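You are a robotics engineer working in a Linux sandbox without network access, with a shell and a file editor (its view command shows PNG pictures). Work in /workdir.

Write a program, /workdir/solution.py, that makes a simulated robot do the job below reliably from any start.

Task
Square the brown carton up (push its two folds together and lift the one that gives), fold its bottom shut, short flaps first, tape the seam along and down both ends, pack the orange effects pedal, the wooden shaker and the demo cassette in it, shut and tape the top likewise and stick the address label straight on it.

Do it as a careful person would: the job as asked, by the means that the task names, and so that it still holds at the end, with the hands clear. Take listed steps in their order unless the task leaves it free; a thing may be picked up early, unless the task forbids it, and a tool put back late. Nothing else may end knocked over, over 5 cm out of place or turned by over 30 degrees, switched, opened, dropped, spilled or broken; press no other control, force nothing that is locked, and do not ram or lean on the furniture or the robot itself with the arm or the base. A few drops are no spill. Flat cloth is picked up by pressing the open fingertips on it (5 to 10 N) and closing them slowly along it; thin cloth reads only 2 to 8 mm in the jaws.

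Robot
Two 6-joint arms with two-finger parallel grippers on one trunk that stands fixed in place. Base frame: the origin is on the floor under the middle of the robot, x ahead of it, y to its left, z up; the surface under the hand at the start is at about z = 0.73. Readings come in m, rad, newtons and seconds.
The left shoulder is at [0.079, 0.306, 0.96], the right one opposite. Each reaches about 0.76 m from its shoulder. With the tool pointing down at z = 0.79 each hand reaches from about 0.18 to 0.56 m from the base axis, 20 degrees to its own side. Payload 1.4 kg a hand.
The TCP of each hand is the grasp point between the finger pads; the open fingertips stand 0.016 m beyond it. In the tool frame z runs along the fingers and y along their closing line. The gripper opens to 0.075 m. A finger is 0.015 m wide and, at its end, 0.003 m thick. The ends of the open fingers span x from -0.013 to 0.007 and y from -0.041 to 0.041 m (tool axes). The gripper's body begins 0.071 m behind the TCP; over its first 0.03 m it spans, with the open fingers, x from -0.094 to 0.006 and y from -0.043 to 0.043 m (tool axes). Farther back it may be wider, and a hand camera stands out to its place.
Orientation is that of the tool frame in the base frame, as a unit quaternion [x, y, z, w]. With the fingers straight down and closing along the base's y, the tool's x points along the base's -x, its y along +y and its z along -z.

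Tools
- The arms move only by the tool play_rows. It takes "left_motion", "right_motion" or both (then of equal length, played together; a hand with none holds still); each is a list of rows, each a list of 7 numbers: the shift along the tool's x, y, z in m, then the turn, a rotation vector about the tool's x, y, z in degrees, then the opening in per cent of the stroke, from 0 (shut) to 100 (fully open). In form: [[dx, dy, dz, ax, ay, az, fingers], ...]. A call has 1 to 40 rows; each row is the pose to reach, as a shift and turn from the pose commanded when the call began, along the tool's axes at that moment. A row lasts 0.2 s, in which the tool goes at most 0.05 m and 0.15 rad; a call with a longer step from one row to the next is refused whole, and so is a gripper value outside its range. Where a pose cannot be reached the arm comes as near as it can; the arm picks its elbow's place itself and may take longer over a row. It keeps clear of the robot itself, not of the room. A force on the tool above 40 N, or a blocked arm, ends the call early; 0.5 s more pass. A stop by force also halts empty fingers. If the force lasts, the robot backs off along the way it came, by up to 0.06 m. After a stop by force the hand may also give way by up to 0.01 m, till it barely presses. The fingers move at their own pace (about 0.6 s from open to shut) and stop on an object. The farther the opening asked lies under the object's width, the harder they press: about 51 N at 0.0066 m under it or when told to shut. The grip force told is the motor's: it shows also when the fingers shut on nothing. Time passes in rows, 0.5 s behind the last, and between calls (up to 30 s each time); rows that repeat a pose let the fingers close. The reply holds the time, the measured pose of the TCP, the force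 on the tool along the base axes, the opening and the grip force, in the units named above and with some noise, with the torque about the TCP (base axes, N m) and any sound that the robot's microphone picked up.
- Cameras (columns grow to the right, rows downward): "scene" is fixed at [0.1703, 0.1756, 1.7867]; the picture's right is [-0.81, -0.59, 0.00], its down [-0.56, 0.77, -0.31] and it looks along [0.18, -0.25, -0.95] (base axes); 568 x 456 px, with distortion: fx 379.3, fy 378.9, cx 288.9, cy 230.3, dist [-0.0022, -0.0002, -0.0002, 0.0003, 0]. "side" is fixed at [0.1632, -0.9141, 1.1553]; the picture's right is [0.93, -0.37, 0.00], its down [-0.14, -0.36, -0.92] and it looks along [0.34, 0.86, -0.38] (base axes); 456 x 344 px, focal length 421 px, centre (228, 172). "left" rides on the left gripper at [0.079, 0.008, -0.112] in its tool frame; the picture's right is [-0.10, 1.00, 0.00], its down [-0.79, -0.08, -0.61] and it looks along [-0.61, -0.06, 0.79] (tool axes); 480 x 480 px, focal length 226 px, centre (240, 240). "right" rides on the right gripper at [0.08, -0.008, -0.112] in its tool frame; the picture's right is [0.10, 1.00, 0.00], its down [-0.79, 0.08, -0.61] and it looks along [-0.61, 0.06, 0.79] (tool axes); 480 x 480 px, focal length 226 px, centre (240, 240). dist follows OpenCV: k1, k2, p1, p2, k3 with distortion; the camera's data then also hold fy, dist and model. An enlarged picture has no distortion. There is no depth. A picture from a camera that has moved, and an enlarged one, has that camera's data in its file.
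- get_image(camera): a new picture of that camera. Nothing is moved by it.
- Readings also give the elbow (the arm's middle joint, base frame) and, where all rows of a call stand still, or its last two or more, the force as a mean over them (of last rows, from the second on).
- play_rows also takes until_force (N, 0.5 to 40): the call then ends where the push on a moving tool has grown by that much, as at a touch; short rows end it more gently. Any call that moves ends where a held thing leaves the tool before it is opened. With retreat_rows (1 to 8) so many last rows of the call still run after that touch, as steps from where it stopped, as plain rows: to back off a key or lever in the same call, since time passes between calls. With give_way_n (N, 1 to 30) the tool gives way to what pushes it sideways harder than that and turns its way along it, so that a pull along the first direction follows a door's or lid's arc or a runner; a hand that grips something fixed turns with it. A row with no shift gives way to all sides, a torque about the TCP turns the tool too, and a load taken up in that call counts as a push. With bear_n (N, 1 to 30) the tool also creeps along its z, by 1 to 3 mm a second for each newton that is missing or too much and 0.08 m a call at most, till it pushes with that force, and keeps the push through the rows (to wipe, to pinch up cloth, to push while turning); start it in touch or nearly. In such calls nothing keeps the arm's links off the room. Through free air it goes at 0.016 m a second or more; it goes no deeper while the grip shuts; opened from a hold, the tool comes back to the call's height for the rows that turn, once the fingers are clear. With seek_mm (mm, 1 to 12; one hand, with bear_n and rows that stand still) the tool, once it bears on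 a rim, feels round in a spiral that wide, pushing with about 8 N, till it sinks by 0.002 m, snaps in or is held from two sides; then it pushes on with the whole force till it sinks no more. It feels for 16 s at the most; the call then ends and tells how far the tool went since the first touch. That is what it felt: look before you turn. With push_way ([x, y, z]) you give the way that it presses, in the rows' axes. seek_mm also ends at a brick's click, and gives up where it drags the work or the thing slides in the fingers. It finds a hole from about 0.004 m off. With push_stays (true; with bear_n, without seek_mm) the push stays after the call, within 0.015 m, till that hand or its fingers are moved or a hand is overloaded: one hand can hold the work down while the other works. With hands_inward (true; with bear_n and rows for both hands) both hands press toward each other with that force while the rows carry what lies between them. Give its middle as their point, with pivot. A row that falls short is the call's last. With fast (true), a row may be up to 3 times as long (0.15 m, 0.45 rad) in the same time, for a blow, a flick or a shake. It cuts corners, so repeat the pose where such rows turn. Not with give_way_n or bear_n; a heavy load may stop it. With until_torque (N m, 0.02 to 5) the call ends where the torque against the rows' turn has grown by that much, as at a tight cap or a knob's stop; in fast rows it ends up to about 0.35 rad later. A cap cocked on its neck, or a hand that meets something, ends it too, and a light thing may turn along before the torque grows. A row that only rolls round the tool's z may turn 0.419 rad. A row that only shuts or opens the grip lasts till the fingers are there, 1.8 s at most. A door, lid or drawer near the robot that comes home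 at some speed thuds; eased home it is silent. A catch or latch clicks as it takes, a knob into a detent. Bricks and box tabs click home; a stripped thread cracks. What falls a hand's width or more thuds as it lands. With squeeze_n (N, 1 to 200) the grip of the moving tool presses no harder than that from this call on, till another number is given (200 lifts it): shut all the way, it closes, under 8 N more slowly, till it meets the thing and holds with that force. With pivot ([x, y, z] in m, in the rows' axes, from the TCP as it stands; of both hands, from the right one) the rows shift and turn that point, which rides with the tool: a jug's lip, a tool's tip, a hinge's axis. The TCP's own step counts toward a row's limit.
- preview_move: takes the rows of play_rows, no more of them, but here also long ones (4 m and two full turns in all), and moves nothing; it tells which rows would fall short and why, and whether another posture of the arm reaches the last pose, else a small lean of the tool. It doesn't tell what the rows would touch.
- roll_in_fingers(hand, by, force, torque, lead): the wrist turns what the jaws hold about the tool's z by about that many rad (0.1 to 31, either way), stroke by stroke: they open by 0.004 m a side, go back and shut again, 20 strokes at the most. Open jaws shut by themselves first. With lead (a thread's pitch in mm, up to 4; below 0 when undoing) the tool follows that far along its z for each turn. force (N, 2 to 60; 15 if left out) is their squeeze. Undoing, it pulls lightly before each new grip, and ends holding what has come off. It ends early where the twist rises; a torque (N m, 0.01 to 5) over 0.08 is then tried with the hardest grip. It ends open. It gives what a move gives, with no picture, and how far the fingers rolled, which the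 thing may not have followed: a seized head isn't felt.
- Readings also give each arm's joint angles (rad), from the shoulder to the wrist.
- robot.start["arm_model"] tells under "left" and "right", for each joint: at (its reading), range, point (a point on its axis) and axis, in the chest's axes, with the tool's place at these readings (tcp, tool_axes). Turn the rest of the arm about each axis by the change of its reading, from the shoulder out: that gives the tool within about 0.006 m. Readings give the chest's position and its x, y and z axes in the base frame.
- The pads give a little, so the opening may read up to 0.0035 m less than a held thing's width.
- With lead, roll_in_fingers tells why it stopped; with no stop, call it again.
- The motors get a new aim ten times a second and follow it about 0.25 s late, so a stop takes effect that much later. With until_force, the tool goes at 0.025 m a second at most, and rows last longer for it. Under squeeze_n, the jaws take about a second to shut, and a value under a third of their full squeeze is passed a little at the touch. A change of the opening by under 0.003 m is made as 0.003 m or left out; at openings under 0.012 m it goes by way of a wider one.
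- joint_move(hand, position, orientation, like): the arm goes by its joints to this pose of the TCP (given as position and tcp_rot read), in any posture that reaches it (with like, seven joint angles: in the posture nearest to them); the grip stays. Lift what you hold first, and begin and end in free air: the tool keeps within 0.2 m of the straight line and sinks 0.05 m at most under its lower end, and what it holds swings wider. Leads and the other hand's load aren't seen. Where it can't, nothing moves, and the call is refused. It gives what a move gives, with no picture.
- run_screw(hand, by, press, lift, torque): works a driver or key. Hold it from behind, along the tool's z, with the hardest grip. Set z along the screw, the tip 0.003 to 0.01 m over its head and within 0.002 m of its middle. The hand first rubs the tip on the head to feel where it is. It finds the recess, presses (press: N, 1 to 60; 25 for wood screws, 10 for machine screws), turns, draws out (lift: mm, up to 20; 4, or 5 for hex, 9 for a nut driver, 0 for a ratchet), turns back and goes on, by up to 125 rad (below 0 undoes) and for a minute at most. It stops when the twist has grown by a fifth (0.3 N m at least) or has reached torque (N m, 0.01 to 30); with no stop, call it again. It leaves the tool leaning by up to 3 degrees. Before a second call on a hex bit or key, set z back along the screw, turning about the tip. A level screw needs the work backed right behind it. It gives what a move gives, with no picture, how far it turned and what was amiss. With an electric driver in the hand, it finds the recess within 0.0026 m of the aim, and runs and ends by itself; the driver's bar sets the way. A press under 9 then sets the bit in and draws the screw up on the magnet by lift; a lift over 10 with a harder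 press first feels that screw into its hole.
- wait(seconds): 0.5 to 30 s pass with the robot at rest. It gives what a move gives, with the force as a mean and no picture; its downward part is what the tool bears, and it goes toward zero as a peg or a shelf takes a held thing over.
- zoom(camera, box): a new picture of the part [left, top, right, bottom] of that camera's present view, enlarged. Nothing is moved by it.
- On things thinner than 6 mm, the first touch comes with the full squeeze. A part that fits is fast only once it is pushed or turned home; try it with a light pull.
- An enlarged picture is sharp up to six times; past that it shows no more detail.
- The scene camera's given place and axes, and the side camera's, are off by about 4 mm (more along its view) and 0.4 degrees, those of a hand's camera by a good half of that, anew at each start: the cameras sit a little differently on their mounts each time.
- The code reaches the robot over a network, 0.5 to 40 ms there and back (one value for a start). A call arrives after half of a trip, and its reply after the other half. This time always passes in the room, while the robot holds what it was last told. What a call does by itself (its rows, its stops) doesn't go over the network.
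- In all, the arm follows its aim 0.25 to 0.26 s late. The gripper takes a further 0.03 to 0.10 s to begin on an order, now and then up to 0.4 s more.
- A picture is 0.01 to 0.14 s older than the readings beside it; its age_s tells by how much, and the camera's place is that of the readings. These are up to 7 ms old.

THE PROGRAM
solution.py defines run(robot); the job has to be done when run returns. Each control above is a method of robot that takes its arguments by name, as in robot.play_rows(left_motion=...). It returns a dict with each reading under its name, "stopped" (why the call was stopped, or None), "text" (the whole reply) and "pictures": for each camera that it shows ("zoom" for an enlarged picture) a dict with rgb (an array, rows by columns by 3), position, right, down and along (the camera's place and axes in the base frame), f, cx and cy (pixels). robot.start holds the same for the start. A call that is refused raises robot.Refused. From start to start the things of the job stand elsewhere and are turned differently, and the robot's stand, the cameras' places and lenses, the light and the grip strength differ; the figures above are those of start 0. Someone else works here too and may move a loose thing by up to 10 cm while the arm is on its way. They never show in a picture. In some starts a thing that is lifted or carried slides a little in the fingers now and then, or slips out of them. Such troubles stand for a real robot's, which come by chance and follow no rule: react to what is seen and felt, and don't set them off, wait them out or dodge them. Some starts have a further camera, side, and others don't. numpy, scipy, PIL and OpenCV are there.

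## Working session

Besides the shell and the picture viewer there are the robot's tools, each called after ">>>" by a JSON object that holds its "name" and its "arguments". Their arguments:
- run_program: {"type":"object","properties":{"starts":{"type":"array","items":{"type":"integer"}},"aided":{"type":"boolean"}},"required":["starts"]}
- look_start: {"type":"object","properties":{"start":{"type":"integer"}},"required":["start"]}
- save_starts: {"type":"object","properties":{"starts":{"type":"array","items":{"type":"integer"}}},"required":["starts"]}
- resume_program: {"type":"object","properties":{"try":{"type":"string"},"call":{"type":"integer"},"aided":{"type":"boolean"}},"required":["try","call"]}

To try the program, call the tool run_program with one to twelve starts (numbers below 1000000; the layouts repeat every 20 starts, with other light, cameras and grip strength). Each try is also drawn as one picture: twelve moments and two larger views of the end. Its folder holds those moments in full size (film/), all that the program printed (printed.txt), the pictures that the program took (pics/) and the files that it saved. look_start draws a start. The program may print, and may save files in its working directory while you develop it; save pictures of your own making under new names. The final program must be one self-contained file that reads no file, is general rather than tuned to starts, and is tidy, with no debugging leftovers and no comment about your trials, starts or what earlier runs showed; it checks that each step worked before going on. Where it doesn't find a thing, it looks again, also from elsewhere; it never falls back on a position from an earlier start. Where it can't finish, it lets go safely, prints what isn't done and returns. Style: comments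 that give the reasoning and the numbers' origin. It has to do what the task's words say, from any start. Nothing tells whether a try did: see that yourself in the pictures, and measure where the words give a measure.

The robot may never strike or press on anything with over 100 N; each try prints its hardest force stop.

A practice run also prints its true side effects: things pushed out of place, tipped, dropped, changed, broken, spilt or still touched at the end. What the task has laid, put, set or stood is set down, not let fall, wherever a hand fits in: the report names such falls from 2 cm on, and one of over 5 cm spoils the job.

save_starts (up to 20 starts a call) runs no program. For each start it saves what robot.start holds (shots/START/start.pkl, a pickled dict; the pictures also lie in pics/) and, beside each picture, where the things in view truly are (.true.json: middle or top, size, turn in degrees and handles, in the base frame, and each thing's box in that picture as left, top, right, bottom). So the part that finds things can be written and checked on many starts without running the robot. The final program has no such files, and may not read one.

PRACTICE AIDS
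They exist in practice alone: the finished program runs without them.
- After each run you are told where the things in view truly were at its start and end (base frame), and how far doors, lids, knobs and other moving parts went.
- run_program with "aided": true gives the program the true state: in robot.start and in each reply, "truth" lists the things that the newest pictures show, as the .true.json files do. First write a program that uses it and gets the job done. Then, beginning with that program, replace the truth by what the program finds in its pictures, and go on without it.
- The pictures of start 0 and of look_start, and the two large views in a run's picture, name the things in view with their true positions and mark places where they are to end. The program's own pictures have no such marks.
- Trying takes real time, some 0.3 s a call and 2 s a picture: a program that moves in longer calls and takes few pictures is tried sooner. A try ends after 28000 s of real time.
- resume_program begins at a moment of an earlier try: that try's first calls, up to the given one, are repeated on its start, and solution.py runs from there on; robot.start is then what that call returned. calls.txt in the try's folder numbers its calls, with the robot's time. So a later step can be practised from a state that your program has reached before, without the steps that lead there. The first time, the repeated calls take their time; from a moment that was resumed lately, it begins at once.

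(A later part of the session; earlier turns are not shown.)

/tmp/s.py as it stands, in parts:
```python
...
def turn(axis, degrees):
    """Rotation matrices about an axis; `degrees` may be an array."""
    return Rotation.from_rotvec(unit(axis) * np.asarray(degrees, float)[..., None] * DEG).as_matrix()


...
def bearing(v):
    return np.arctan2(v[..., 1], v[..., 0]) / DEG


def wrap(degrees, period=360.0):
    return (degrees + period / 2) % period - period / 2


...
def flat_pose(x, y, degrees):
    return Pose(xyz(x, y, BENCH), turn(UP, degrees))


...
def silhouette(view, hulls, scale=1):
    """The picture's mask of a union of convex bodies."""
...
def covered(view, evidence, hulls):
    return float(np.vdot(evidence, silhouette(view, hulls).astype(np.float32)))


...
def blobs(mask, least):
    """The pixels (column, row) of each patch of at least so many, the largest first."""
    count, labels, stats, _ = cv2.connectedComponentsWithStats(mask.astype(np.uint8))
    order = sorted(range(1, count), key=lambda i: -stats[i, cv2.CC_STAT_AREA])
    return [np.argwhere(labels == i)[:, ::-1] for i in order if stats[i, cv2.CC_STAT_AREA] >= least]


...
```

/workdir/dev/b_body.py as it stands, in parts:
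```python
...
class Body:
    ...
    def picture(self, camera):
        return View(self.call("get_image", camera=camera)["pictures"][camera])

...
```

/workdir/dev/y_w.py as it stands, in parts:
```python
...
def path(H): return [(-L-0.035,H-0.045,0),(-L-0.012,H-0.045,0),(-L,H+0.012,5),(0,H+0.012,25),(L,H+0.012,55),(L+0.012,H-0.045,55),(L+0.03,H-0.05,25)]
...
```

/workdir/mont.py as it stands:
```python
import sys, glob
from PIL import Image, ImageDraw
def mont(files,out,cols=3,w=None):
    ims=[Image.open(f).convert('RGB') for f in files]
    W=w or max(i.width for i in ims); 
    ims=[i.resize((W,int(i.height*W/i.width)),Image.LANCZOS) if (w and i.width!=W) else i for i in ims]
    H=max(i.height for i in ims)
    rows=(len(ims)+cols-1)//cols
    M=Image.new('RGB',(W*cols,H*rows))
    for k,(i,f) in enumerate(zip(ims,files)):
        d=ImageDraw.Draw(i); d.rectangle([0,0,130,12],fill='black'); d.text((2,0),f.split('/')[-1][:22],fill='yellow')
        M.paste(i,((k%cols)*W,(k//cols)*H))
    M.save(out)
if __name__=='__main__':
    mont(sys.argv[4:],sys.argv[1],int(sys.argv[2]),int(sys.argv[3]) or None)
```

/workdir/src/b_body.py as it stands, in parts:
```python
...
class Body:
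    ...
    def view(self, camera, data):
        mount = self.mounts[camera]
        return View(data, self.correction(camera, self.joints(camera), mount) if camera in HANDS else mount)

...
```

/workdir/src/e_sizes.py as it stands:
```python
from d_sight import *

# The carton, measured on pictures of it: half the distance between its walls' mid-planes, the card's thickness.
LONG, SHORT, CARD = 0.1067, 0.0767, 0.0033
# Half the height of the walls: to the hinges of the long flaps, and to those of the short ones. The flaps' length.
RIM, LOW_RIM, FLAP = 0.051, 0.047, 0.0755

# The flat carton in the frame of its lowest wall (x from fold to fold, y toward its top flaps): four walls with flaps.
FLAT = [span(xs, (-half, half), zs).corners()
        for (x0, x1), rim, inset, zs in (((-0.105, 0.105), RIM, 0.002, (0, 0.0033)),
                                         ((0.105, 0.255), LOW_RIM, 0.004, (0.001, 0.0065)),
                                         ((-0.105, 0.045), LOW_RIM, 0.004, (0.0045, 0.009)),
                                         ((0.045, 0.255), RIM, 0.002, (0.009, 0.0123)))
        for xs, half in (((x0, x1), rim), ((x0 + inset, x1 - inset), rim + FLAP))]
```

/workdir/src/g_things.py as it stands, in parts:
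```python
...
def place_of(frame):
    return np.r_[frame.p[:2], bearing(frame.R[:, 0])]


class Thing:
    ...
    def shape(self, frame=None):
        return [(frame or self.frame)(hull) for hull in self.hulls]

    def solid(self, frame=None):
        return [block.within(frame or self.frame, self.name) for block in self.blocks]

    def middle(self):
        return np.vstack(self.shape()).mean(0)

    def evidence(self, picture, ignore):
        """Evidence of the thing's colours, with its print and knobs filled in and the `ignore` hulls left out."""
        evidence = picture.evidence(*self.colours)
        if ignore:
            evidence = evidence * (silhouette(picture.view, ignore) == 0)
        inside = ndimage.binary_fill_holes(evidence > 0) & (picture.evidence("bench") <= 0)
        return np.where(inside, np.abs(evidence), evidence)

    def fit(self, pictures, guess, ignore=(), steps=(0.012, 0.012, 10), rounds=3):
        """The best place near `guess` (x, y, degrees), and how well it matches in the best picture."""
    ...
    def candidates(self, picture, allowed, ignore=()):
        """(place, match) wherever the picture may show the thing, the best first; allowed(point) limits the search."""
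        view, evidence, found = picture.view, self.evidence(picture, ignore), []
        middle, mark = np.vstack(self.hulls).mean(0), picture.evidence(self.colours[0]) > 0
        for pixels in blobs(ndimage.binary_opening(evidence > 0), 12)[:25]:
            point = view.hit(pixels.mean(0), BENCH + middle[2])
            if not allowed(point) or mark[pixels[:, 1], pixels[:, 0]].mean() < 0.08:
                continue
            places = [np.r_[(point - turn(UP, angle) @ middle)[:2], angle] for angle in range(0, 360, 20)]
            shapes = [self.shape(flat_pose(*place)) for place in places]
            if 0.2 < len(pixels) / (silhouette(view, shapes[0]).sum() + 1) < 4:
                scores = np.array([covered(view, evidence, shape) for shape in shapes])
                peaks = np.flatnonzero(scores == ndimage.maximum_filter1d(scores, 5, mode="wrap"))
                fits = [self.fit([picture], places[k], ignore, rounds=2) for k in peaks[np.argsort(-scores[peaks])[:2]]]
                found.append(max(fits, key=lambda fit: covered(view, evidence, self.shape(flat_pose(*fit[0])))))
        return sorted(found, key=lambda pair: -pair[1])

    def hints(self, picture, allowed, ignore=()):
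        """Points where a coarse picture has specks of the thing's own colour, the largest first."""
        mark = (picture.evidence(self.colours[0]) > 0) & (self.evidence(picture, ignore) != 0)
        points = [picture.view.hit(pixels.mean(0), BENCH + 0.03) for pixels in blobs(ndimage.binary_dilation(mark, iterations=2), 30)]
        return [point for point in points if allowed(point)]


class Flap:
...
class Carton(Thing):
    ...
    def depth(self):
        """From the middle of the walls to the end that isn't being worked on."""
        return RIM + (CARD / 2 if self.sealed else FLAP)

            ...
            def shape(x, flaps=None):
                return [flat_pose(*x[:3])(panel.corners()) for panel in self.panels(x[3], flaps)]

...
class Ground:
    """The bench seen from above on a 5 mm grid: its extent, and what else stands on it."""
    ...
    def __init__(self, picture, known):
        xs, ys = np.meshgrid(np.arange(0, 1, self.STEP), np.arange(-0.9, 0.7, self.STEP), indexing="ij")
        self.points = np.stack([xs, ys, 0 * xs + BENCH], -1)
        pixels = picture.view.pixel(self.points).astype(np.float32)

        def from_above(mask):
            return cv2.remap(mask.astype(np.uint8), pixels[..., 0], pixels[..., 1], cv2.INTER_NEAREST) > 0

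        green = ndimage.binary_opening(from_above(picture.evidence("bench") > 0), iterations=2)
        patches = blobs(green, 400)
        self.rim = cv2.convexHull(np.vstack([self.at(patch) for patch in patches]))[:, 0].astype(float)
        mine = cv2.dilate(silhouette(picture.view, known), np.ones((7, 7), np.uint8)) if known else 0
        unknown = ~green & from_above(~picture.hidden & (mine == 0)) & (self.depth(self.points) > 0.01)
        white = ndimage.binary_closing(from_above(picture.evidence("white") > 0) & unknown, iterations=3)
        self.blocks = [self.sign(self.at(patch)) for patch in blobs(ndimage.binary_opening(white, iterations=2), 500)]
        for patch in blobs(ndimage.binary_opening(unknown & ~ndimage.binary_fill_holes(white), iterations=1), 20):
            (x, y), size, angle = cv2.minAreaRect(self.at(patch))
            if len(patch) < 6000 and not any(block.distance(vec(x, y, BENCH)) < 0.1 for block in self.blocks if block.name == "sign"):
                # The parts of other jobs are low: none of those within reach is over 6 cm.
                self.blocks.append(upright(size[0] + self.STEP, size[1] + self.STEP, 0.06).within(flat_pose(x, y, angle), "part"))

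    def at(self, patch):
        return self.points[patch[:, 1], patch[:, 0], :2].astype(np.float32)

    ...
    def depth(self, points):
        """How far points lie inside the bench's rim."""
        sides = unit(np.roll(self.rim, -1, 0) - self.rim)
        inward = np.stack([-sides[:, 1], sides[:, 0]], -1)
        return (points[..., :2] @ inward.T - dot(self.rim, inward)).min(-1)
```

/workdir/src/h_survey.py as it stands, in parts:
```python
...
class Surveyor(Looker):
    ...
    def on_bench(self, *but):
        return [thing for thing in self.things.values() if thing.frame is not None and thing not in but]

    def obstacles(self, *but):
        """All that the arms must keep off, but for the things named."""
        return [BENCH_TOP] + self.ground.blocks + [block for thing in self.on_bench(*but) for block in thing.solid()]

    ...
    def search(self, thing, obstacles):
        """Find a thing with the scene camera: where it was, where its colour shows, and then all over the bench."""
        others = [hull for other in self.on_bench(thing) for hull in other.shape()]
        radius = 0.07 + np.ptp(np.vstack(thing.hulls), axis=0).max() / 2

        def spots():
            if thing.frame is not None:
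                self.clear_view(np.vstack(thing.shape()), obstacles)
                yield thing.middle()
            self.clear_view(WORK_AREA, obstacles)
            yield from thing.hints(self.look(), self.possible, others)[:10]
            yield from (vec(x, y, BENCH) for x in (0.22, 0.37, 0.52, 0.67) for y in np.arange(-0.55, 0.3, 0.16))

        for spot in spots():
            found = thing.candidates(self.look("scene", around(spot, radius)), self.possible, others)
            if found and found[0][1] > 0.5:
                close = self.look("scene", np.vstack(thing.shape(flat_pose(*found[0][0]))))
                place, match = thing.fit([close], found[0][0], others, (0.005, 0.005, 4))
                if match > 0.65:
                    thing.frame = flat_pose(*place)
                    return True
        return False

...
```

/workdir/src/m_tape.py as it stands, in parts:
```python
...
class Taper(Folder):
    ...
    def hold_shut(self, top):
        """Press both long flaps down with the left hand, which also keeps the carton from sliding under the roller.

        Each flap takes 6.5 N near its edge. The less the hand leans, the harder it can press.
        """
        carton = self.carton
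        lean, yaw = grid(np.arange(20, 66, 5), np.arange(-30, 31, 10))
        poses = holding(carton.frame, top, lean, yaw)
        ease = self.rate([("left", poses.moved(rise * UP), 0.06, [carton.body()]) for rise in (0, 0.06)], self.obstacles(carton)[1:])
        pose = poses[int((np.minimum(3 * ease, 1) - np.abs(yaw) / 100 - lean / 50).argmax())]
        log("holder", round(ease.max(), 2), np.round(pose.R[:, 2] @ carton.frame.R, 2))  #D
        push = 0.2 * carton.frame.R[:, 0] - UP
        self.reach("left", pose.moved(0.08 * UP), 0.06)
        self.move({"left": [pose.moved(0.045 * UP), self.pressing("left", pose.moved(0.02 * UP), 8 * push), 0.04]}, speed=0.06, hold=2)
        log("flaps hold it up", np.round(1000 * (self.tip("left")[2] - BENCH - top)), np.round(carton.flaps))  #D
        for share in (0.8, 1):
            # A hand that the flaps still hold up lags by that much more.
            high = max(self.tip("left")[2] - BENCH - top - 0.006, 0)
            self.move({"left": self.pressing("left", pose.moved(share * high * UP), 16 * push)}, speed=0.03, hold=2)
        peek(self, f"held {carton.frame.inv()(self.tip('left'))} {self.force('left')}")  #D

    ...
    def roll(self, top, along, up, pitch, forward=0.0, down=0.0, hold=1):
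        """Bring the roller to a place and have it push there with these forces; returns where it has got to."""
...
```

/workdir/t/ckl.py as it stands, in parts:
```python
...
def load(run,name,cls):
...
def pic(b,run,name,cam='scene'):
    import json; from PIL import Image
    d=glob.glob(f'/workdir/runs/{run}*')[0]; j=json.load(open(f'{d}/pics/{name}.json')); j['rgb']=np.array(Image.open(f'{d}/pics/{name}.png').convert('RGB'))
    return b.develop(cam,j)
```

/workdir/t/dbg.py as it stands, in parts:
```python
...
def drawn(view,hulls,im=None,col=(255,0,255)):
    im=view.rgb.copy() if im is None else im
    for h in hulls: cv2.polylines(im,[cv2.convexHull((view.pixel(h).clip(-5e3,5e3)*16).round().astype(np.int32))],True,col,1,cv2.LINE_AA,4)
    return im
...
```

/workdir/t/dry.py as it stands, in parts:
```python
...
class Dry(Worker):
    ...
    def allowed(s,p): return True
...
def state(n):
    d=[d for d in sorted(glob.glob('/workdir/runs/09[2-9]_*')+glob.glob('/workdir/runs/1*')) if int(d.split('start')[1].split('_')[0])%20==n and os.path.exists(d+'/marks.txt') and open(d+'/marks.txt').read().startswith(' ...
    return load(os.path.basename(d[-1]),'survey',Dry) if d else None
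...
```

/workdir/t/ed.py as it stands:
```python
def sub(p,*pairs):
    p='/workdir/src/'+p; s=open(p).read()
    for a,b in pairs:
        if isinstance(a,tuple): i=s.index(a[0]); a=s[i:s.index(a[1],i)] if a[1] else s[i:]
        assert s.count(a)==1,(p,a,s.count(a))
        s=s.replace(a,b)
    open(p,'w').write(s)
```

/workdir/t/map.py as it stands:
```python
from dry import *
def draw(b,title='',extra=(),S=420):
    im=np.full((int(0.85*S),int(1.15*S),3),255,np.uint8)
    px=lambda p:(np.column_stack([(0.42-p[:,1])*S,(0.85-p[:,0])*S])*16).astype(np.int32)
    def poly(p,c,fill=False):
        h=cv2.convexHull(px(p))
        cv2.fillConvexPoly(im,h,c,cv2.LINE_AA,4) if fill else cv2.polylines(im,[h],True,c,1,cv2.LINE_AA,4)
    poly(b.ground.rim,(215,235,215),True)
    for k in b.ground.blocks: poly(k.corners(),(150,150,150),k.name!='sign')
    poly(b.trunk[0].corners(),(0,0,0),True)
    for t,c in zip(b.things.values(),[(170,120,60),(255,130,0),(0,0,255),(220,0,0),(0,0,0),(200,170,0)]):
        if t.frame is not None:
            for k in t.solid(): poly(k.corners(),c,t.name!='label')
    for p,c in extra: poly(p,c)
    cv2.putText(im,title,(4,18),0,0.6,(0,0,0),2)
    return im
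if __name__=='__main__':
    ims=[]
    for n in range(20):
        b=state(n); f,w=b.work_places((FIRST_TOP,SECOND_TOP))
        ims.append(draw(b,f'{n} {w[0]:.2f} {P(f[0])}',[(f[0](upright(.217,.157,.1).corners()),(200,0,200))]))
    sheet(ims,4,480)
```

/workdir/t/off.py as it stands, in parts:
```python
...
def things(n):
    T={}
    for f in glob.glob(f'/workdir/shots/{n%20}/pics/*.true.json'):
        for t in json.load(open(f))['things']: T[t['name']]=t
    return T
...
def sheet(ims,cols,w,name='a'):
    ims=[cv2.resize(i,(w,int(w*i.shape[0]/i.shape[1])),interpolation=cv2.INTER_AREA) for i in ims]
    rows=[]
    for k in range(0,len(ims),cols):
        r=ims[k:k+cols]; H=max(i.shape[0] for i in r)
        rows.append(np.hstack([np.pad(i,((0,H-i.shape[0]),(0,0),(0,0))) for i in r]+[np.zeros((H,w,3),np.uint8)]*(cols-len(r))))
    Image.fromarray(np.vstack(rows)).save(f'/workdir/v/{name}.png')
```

View /workdir/v/a.png

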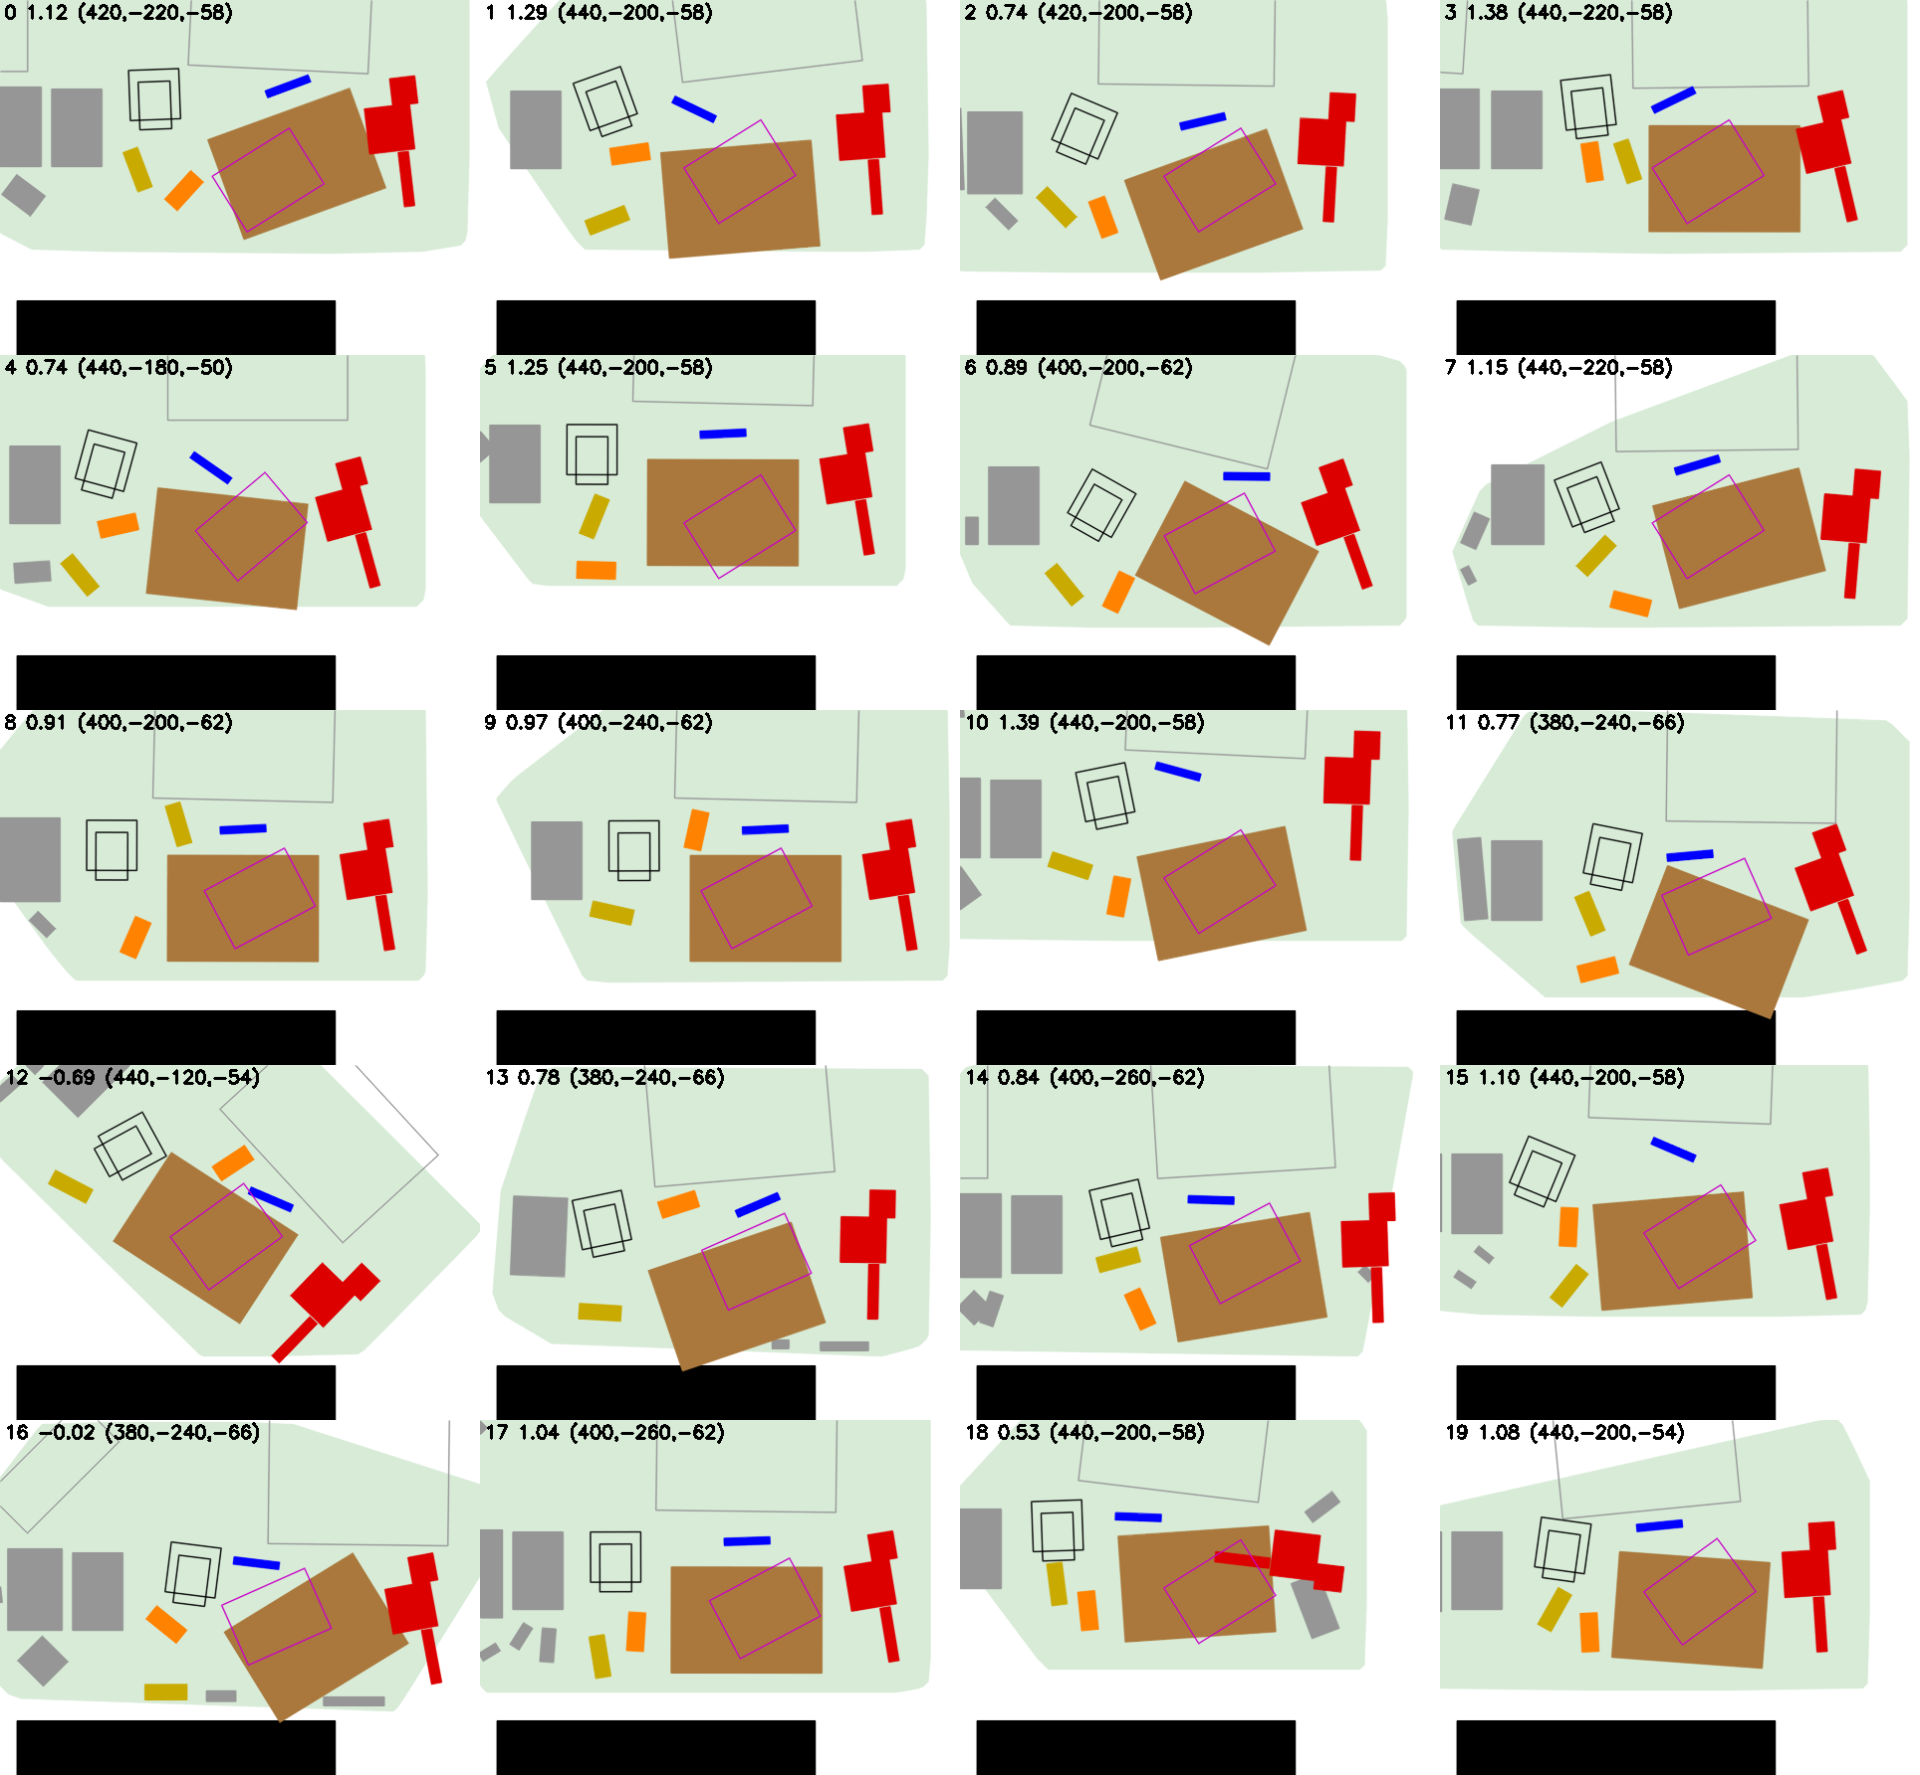

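```bash
cd /workdir && sed -n 1,74p src/f_look.py; cat src/d_sight.py | sed -n 1,200p | grep -v '^$' | head -110; ls runs/093_start18/pics | tail -22 | grep png | tr '\n' ' '
```

```text
from e_sizes import *

EDGES = [(i, j) for i in range(8) for j in range(i) if np.abs(CUBE[i] - CUBE[j]).sum() == 2]


def sample(image, pixels):
    return ndimage.map_coordinates(image, pixels.T[::-1], order=1, mode="nearest")


def outline(view, boxes):
    """Points, 6 mm apart, on those edges of the boxes that make up their outline in this view."""
    points = np.vstack([np.linspace(box[i], box[j], int(np.linalg.norm(box[i] - box[j]) / 0.006) + 2)[1:-1]
                        for box in boxes for i, j in EDGES])
    pixels = view.pixel(points)
    seen = ((pixels > 3) & (pixels < view.size - 4)).all(1)
    inside = cv2.erode(silhouette(view, boxes, 2), np.ones((3, 3), np.uint8))
    column, row = (2 * pixels[seen] + 0.5).round().astype(int).T
    return points[seen][inside[row, column] == 0]


def border_map(picture):
    """Each pixel's signed distance from the border between card and bench, and where that means something."""
    card, bench = (ndimage.binary_opening(picture.evidence(name) > 0) for name in ("card", "bench"))
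    distance = ndimage.distance_transform_edt(~card) - ndimage.distance_transform_edt(~bench)
    known = ndimage.binary_erosion(ndimage.binary_closing(card | bench, iterations=2), iterations=3)
    return cv2.GaussianBlur(distance, (0, 0), 0.8), known.astype(float)


class Looker(Mover):
    """A body with eyes: takes pictures, gets out of their way and calibrates itself."""

    def __init__(self, robot):
        super().__init__(robot)
        self.lens = {camera: robot.start["pictures"][camera] for camera in self.mounts}
        self.first = {h: self.joints(h) for h in HANDS}
        self.tints = {}

    def expected(self, camera):
        """The view that a camera has just now (with an old picture in it)."""
        view = View(self.lens[camera], self.mounts[camera])
        if camera in HANDS:
            view.pose = self.pose(camera) * self.mounts[camera] * CAMERA[camera]
        return view

    def shoot(self, camera, points=None):
        """A camera's picture as it comes; with `points`, of the part that holds them, enlarged."""
        if points is None:
            return self.call("get_image", camera=camera)["pictures"][camera]
        view = self.expected(camera)
        pixels = np.clip(view.pixel(points), 20, view.size - 20)
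        box = np.r_[pixels.min(0) - 20, pixels.max(0) + 20]
        return self.call("zoom", camera=camera, box=box.tolist())["pictures"]["zoom"]

    def develop(self, camera, data):
        """A picture that was taken with the arms where they are now, ready for use."""
        view = self.view(camera, data)
        hulls = [block.corners() for block in self.trunk[:1]]
        for h in HANDS:
            parts = robot_hulls(self.arm[h], self.joints(h), self.width(h))
            hulls += parts[:3] if h == camera else parts
        ahead = [hull[(hull - view.pose.p) @ view.pose.R[:, 2] > 0.01] for hull in hulls]
        if camera not in self.tints:
            self.tints[camera] = bench_tint(view.rgb)
        return Picture(view, self.tints[camera], silhouette(view, [hull for hull in ahead if len(hull)]))

    def look(self, camera="scene", points=None):
        return self.develop(camera, self.shoot(camera, points))

    def sight_lines(self, points):
        """The scene camera's lines of sight to these points, as an obstacle."""
        eye = self.expected("scene").pose.p
        along = np.arange(0, 0.62, 0.03)[:, None, None]
        return Cloud("view", sized((points + along * unit(eye - points)).reshape(-1, 3), 0.01))

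from c_space import *
# Colours as (log R/G, log B/G) less those of the green bench top, which takes out each camera's cast.
TINTS = {"bench": (0, 0), "grey": (0.2, 0.12), "card": (0.41, -0.18), "wood": (0.54, -0.33), "tape": (0.66, -0.76),
         "orange": (0.87, -1.25), "red": (1.25, -0.03), "blue": (-0.5, 0.28), "yellow": (0.33, -0.58)}
COLD = ("bench", "grey", "blue")
def log_colour(rgb):
    logs = np.log(cv2.GaussianBlur(rgb.astype(np.float32), (0, 0), 0.8) + 4)
    return logs[..., [0, 2]] - logs[..., 1:2], logs[..., 1]
def bench_tint(rgb):
    """The bench's colour in a picture of bench and card: where both of them are frequent."""
    tint = log_colour(rgb)[0].reshape(-1, 2)
    bins = np.arange(-0.5, 0.11, 0.01)
    counts = [ndimage.gaussian_filter(np.histogram2d(*(tint - TINTS[name]).T, bins=[bins, bins])[0], 2)
              for name in ("bench", "card")]
    return bins[list(np.unravel_index((counts[0] * counts[1]).argmax(), counts[0].shape))] + 0.005
def silhouette(view, hulls, scale=1):
    """The picture's mask of a union of convex bodies."""
    mask = np.zeros((scale * view.size[::-1]).astype(int), np.uint8)
    pixels = np.clip(((view.pixel(np.concatenate(hulls)) + 0.5) * scale - 0.5) * 16, -1e5, 1e5).round().astype(np.int32)
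    first = 0
    for hull in hulls:
        cv2.fillConvexPoly(mask, cv2.convexHull(pixels[first:first + len(hull)]), 1, shift=4)
        first += len(hull)
    return mask
def robot_hulls(arm, q, opening):
    """An arm as convex bodies with 4 mm to spare: two fingers, the gripper's parts, the links."""
    own = hand_balls(opening)
    balls, finger = arm_balls(arm, q, own), np.arange(48)
    parts = [finger[own[finger, 1] < 0], finger[own[finger, 1] > 0], np.r_[48:60], np.r_[60:63], np.r_[63:68],
             np.r_[68:75], np.r_[68, 75, 76], np.r_[62, 74, 77, 78]]
    rays = unit(np.vstack([CUBE, np.eye(3), -np.eye(3)]))
    return [(balls[part, None, :3] + (1.1 * balls[part, None, 3:] + 0.004) * rays).reshape(-1, 3) for part in parts]
class Picture:
    """A view with its colours sorted out. `hidden` marks what the robot itself covers."""
    def __init__(self, view, bench, hidden):
        self.view, self.hidden = view, hidden > 0
        tint, self.light = log_colour(view.rgb)
        self.far = {name: np.linalg.norm(tint - bench - colour, axis=-1) for name, colour in TINTS.items()}
        bench = self.light[self.far["bench"] < 0.1]
        self.light -= np.median(bench if len(bench) else self.light)
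        # Under a grey level of 12 the colour is noise; from 30 on it is sound.
        # What is grey and darker than the bench may be a part of the robot, and so tells nothing.
        murky = (self.far["grey"] < 0.17) & (self.light < -0.3)
        self.trust = np.clip((view.rgb[..., 1] - 12.0) / 18, 0, 1) * ~self.hidden * ~murky
    def evidence(self, *names):
        """From 1 where a pixel has one of these colours to -1 where it has another; 0 where it can't be told."""
        if names == ("white",):
            # Paper is 0.45 to 0.8 lighter than the bench in log terms; other grey things here are darker than it.
            return np.minimum(self.evidence("grey"), np.clip((self.light - 0.1) * 5, -1, 1)) * ~self.hidden
        own = np.min([self.far[name] for name in names], 0)
        other = np.min([far for name, far in self.far.items() if name not in names], 0)
        evidence = np.clip(2 * (other - own) / (other + own), -1, 1) * self.trust
        if names[0] not in COLD:
            # Shade and sheen turn one warm colour into another, so those speak only weakly against each other.
            evidence[(evidence < 0) & (other < np.min([self.far[name] for name in COLD], 0))] *= 0.15
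        return evidence.astype(np.float32)
def covered(view, evidence, hulls):
    return float(np.vdot(evidence, silhouette(view, hulls).astype(np.float32)))
def best_fit(score, start, steps, rounds=3):
    """The parameters near `start` with the highest score; `steps` are their likely errors."""
    x, steps = np.array(start, float), np.array(steps, float)
    for size in 0.35 ** np.arange(rounds):
        simplex = np.vstack([0 * x, np.eye(len(x))]) - 1 / (len(x) + 1)
        simplex[0] = 0
        found = optimize.minimize(lambda d: -score(x + d * steps * size), 0 * x, method="Nelder-Mead",
                                  options=dict(initial_simplex=simplex, xatol=0.06, fatol=1e9, maxfev=60 * len(x)))
        x = x + found.x * steps * size
    return x
def agreement(view, evidence, hulls):
    """How well a shape matches, from 0 to 1: it has the colour inside its outline and lacks it just outside.
    A shape with less than half of its outline in sight matches the less for it.
    """
    inside = silhouette(view, hulls)
    width = int(np.clip(np.sqrt(inside.sum()) / 15, 1, 8))
    near, far = (cv2.dilate(inside, np.ones((2 * k + 1,) * 2, np.uint8)) for k in (1, 1 + width))
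    inner, outer = evidence[inside > 0], evidence[far > near]
    whole = cv2.convexHull(view.pixel(np.concatenate(hulls)).astype(np.float32))
    share = np.count_nonzero(outer) / (cv2.arcLength(whole, True) * width + 1)
    within, without = (np.maximum(part, 0).sum() / (np.abs(part).sum() + 1) for part in (inner, outer))
    return float(within - without) * min(1.0, share / 0.5)
def blobs(mask, least):
    """The pixels (column, row) of each patch of at least so many, the largest first."""
    count, labels, stats, _ = cv2.connectedComponentsWithStats(mask.astype(np.uint8))
    order = sorted(range(1, count), key=lambda i: -stats[i, cv2.CC_STAT_AREA])
    return [np.argwhere(labels == i)[:, ::-1] for i in order if stats[i, cv2.CC_STAT_AREA] >= least]
079_zoom.png 080_scene.png 082_zoom.png 090_left.png 105_zoom.png 106_zoom.png 112_zoom.png 113_zoom.png 120_zoom.png 121_zoom.png 122_zoom.png 
```

```bash
cd /workdir && ls runs/093_start18/pics | grep png | tr '\n' ' ' | cut -c1-700; echo; python3 mont.py v/a.png 4 480 $(ls runs/093_start18/pics/0[56]*.png | tail -9 | head -8) $(ls runs/094_start1[346]/pics/06[56]_scene.png)
```

```text
000_left.png 000_right.png 000_scene.png 000_side.png 005_scene.png 006_scene.png 007_zoom.png 008_zoom.png 012_left.png 016_left.png 019_left.png 023_left.png 026_left.png 030_left.png 037_right.png 041_right.png 045_right.png 049_right.png 052_right.png 056_right.png 059_zoom.png 060_zoom.png 061_zoom.png 062_scene.png 063_zoom.png 064_zoom.png 065_scene.png 066_zoom.png 067_zoom.png 068_scene.png 069_zoom.png 070_zoom.png 071_scene.png 072_zoom.png 073_zoom.png 074_zoom.png 075_zoom.png 076_scene.png 077_zoom.png 078_zoom.png 079_zoom.png 080_scene.png 082_zoom.png 090_left.png 105_zoom.png 106_zoom.png 112_zoom.png 113_zoom.png 120_zoom.png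 121_zoom.png 122_zoom.png 
```

View /workdir/v/a.png

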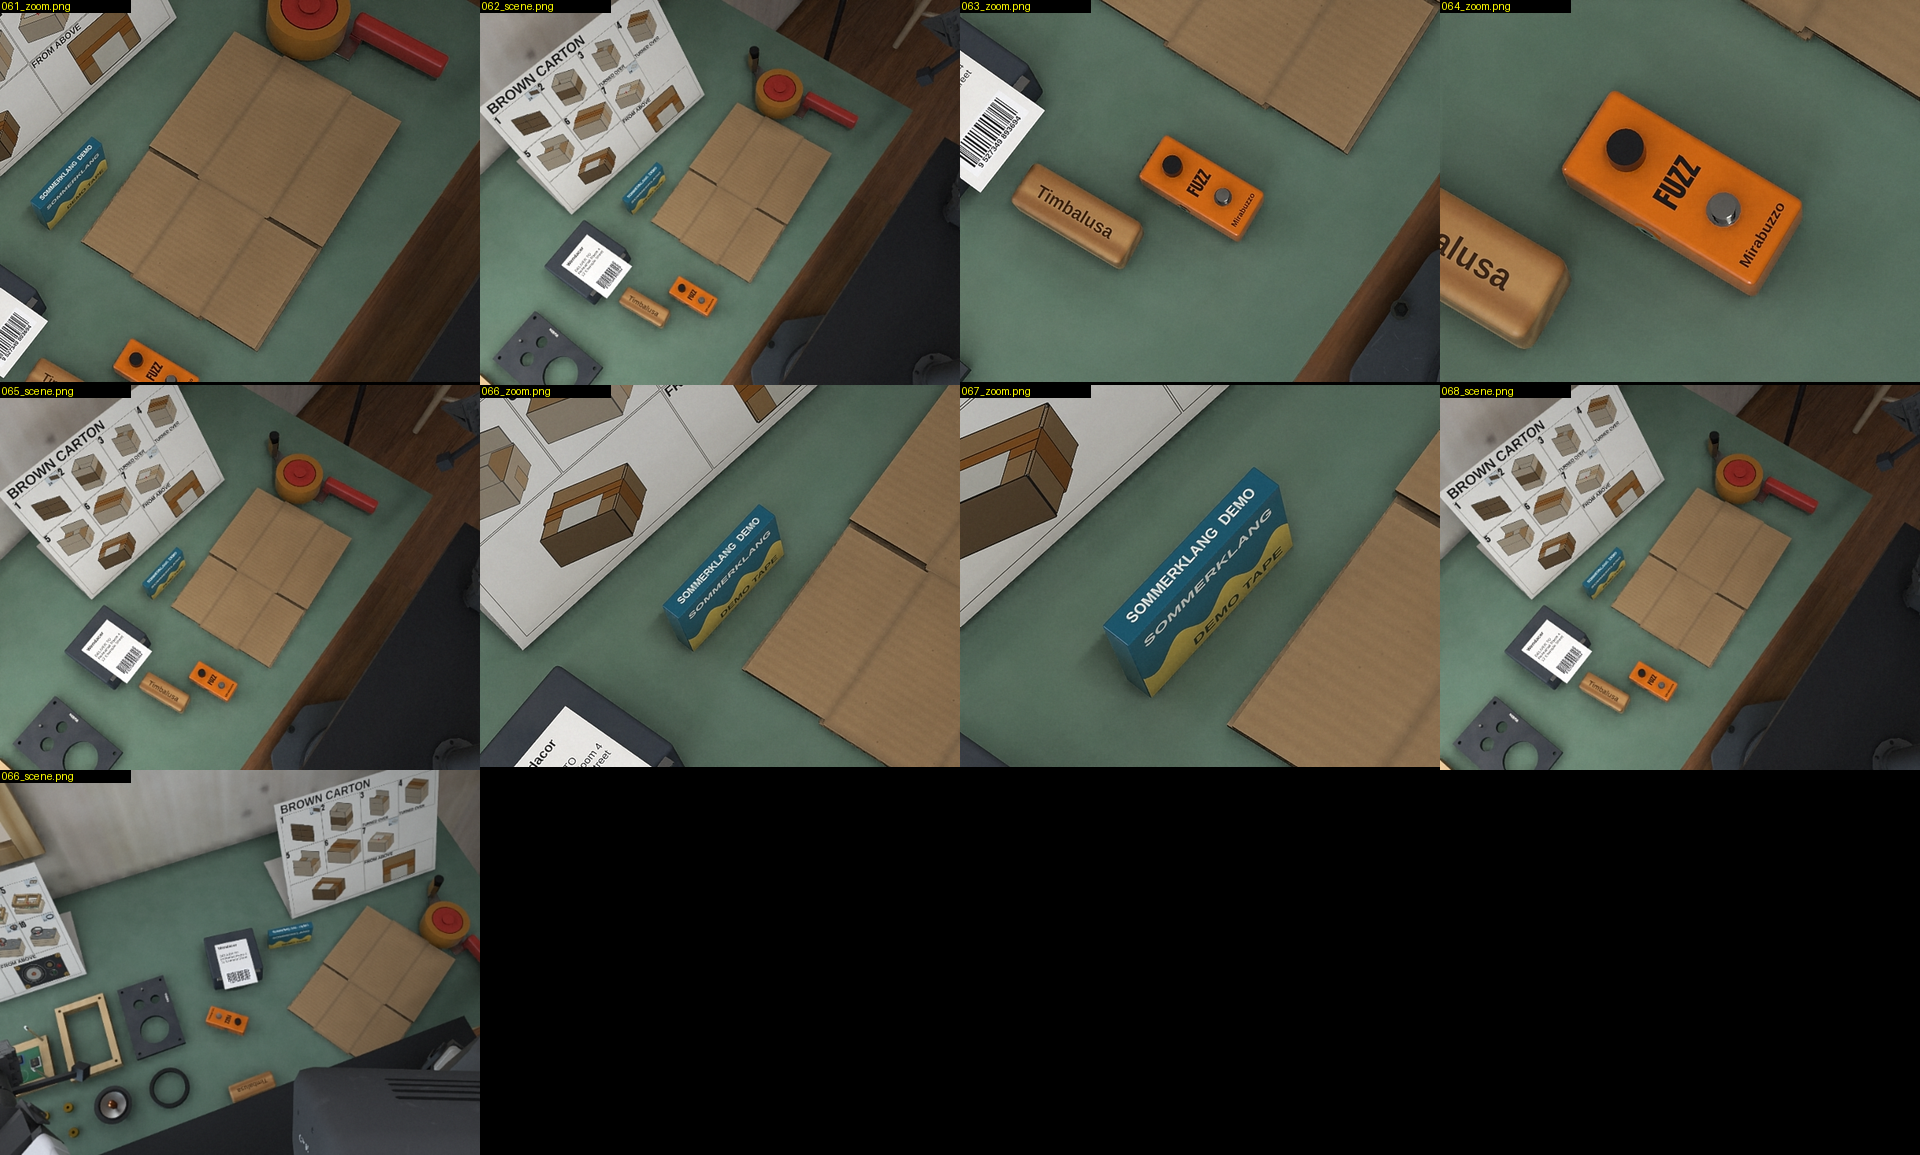

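```bash
cd /workdir/t && cat > p16.py <<'EOF'
from dry import *
b=state(18); g=b.things['tape gun']
others=[h for o in list(b.things.values())[:3] for h in o.shape()]
ims=[]
for name in ('069_zoom','070_zoom'):
    p=pic(b,'093_start18',name); ev=g.evidence(p,others)
    for place,m in g.candidates(p,b.possible,others): print(name,place,m,covered(p.view,ev,g.shape(flat_pose(*place)))/silhouette(p.view,g.shape(flat_pose(*place))).sum())
    ims+=[drawn(p.view,g.shape()),np.dstack([(ev*127+128).astype(np.uint8)]*3)]
sheet(ims,4,400)
EOF
python3 p16.py
```

```text
069_zoom [  0.522   -0.3435 263.4801] 0.9711816310882568 0.5534085745949353
069_zoom [ 0.4924 -0.3914  3.186 ] 0.9499515295028687 0.7375060259220643
070_zoom [ 0.4917 -0.3913  4.0665] 0.9563735127449036 0.7594462287699978
070_zoom [  0.4916  -0.3915 364.1596] 0.9562726020812988 0.7588936117443431
```

View /workdir/v/a.png

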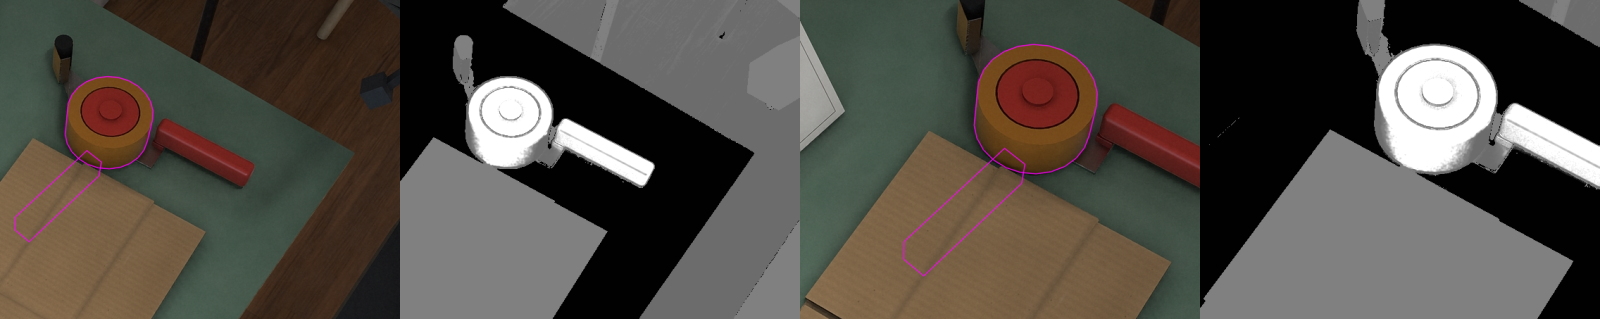

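```bash
cd /workdir/t && cat > /tmp/e2.py <<'EOF'
import sys; sys.path.insert(0,'/workdir/t')
from ed import sub
sub('g_things.py',(("        middle, mark = np.vstack(self.hulls).mean(0)","    def hints("),
'''        middle, mark = np.vstack(self.hulls).mean(0), picture.evidence(self.colours[0]) > 0

        def merit(fit):
            shape = self.shape(flat_pose(*fit[0]))
            return fit[1] + 2 * covered(view, evidence, shape) / (silhouette(view, shape).sum() + 1)

        for pixels in blobs(ndimage.binary_opening(evidence > 0), 12)[:25]:
            point = view.hit(pixels.mean(0), BENCH + middle[2])
            if not allowed(point) or mark[pixels[:, 1], pixels[:, 0]].mean() < 0.08:
                continue
            # A patch may be the whole thing or its first part alone.
            for centre in np.unique([middle, self.hulls[0].mean(0)], axis=0):
                places = [np.r_[(point - turn(UP, angle) @ centre)[:2], angle] for angle in range(0, 360, 20)]
                shapes = [self.shape(flat_pose(*place)) for place in places]
                if 0.2 < len(pixels) / (silhouette(view, shapes[0]).sum() + 1) < 4:
                    scores = np.array([covered(view, evidence, shape) for shape in shapes])
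                    peaks = np.flatnonzero(scores == ndimage.maximum_filter1d(scores, 5, mode="wrap"))
                    found += [self.fit([picture], places[k], ignore, rounds=2) for k in peaks[np.argsort(-scores[peaks])[:2]]]
        return sorted((fit for fit in found if fit[1] > 0.5), key=merit, reverse=True)

'''),
(("        patches = blobs(green, 400)","        white = ndimage"),
'''        seen = from_above(~picture.hidden)
        # The bench is a rectangle. Its corners may be out of sight, so it is laid along the edge that shows best.
        hull = cv2.convexHull(np.vstack(blobs(green, 400)).astype(np.int32))[:, 0]
        border = ndimage.binary_dilation(green, iterations=2) & ndimage.binary_erosion(seen, iterations=4)
        shown = [np.sum(border & (cv2.line(np.zeros(green.shape), a.tolist(), b.tolist(), 1) > 0)) for a, b in zip(hull, np.roll(hull, -1, 0))]
        corners = self.at(hull)
        axes = turn(UP, bearing((np.roll(corners, -1, 0) - corners)[np.argmax(shown)]))[:2, :2]
        (x0, y0), (x1, y1) = (corners @ axes).min(0), (corners @ axes).max(0)
        self.rim = vec((x0, y0), (x1, y0), (x1, y1), (x0, y1)) @ axes.T
        mine = cv2.dilate(silhouette(picture.view, known), np.ones((7, 7), np.uint8)) if known else np.zeros_like(picture.hidden)
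        unknown = ~green & seen & from_above(mine == 0) & (self.depth(self.points) > 0.01)
'''),
("""        for patch in blobs(ndimage.binary_opening(unknown & ~ndimage.binary_fill_holes(white), iterations=1), 20):""",
"""        unknown &= ~ndimage.binary_fill_holes(white) & (self.depth(self.points) > 0.05)  # the robot's head may overlap the edge
        for patch in blobs(ndimage.binary_opening(unknown), 20):"""))
sub('h_survey.py',("if found and found[0][1] > 0.5:","if found:"))
sub('m_tape.py',("for rise in (0, 0.06)], self.obstacles(carton)[1:])","for rise in (0, 0.08)], self.obstacles(carton)[1:])"))
EOF
python3 /tmp/e2.py && python3 p16.py && cat > fix.py <<'EOF'
# rebuild the survey states with the present perception code, from the runs' own pictures
from dry import *
import dry as D
from map import draw
os.makedirs('/workdir/st',exist_ok=True)
def job(n):
    d=[d for d in sorted(glob.glob('/workdir/runs/09[2-4]_*')) if int(d.split('start')[1])%20==n and os.path.exists(d+'/marks.txt') and open(d+'/marks.txt').read().startswith('survey')][-1]
    run=os.path.basename(d); b=load(run,'survey',Dry)
    names=sorted(os.path.basename(f)[:-4] for f in glob.glob(d+'/pics/*_scene.png'))
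    last=[l for l in open(d+'/calls.txt')][:int(open(d+'/marks.txt').read().split()[1])]
    k=sum('get_image' in l for l in last)-12
    p=pic(b,run,names[k]); out=[]
    for t in list(b.things.values())[1:]:
        others=[h for o in b.things.values() if o is not t and not (n==18 and o.name=='tape gun') for h in o.shape()]
        f=t.candidates(p,b.possible,others)
        e=np.round((f[0][0]-place_of(t.frame))*(1000,1000,1)) if f else None
        if e is None or np.hypot(*e[:2])>6 or abs(wrap(e[2],360 if t.name=='tape gun' else 180))>6: out.append((t.name,e))
        if n==18 and t.name=='tape gun': t.frame=t.home=flat_pose(0.4917,-0.3913,4)
    b.ground=Ground(p,[k.corners() for t in b.on_bench() for k in t.solid()])
    pickle.dump((run,b.ground,b.things),open(f'/workdir/st/{n}.pkl','wb'))
    print(n,names[k],out,flush=True)
    return draw(b,str(n))
from multiprocessing import Pool
with Pool(2) as p: sheet(p.map(job,range(20)),5,320)
EOF
timeout 500 python3 fix.py
```

```text
069_zoom [ 0.4914 -0.3916  3.1212] 0.9494429230690002 0.7380134321554326
069_zoom [ 0.4924 -0.3914  3.186 ] 0.9499515295028687 0.7375060259220643
069_zoom [  0.5221  -0.3435 263.4836] 0.9711098670959473 0.5534525435481058
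069_zoom [  0.522   -0.3435 263.4801] 0.9711816310882568 0.5534085745949353
069_zoom [  0.5231  -0.3433 261.7261] 0.970776379108429 0.5511565297634955
070_zoom [ 0.4917 -0.3913  4.0665] 0.9563735127449036 0.7594462287699978
070_zoom [  0.4916  -0.3915 364.1596] 0.9562726020812988 0.7588936117443431
070_zoom [ 0.4914 -0.392   3.3867] 0.9546029567718506 0.757607353437843
070_zoom [  0.5225  -0.3431 262.6037] 0.9813098907470703 0.5625681502775575
070_zoom [  0.5228  -0.3436 262.5536] 0.981156587600708 0.5618615491579939
0 077_scene [('cassette', None)]
6 077_scene [('effects pedal', None)]
7 074_scene []
9 077_scene [('cassette', None)]
10 078_scene [('cassette', None)]
8 078_scene [('cassette', array([2., 3., 8.]))]
11 076_scene [('cassette', None)]
12 075_scene [('cassette', None)]
15 078_scene []
13 076_scene [('cassette', None)]
16 078_scene []
14 077_scene [('tape gun', array([ 45., -30.,  90.]))]
17 078_scene []
18 080_scene [('tape gun', array([-30., -49., 101.]))]
19 076_scene []multiprocessing.pool.RemoteTraceback: 
"""
Traceback (most recent call last):
  File "/workdir/t/fix.py", line 12, in job
    p=pic(b,run,names[k]); out=[]
                ~~~~~^^^
IndexError: list index out of range
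"""

The above exception was the direct cause of the following exception:

Traceback (most recent call last):
  File "/workdir/t/fix.py", line 24, in <module>
    with Pool(2) as p: sheet(p.map(job,range(20)),5,320)
                             ~~~~~^^^^^^^^^^^^^^^
IndexError: list index out of range
```

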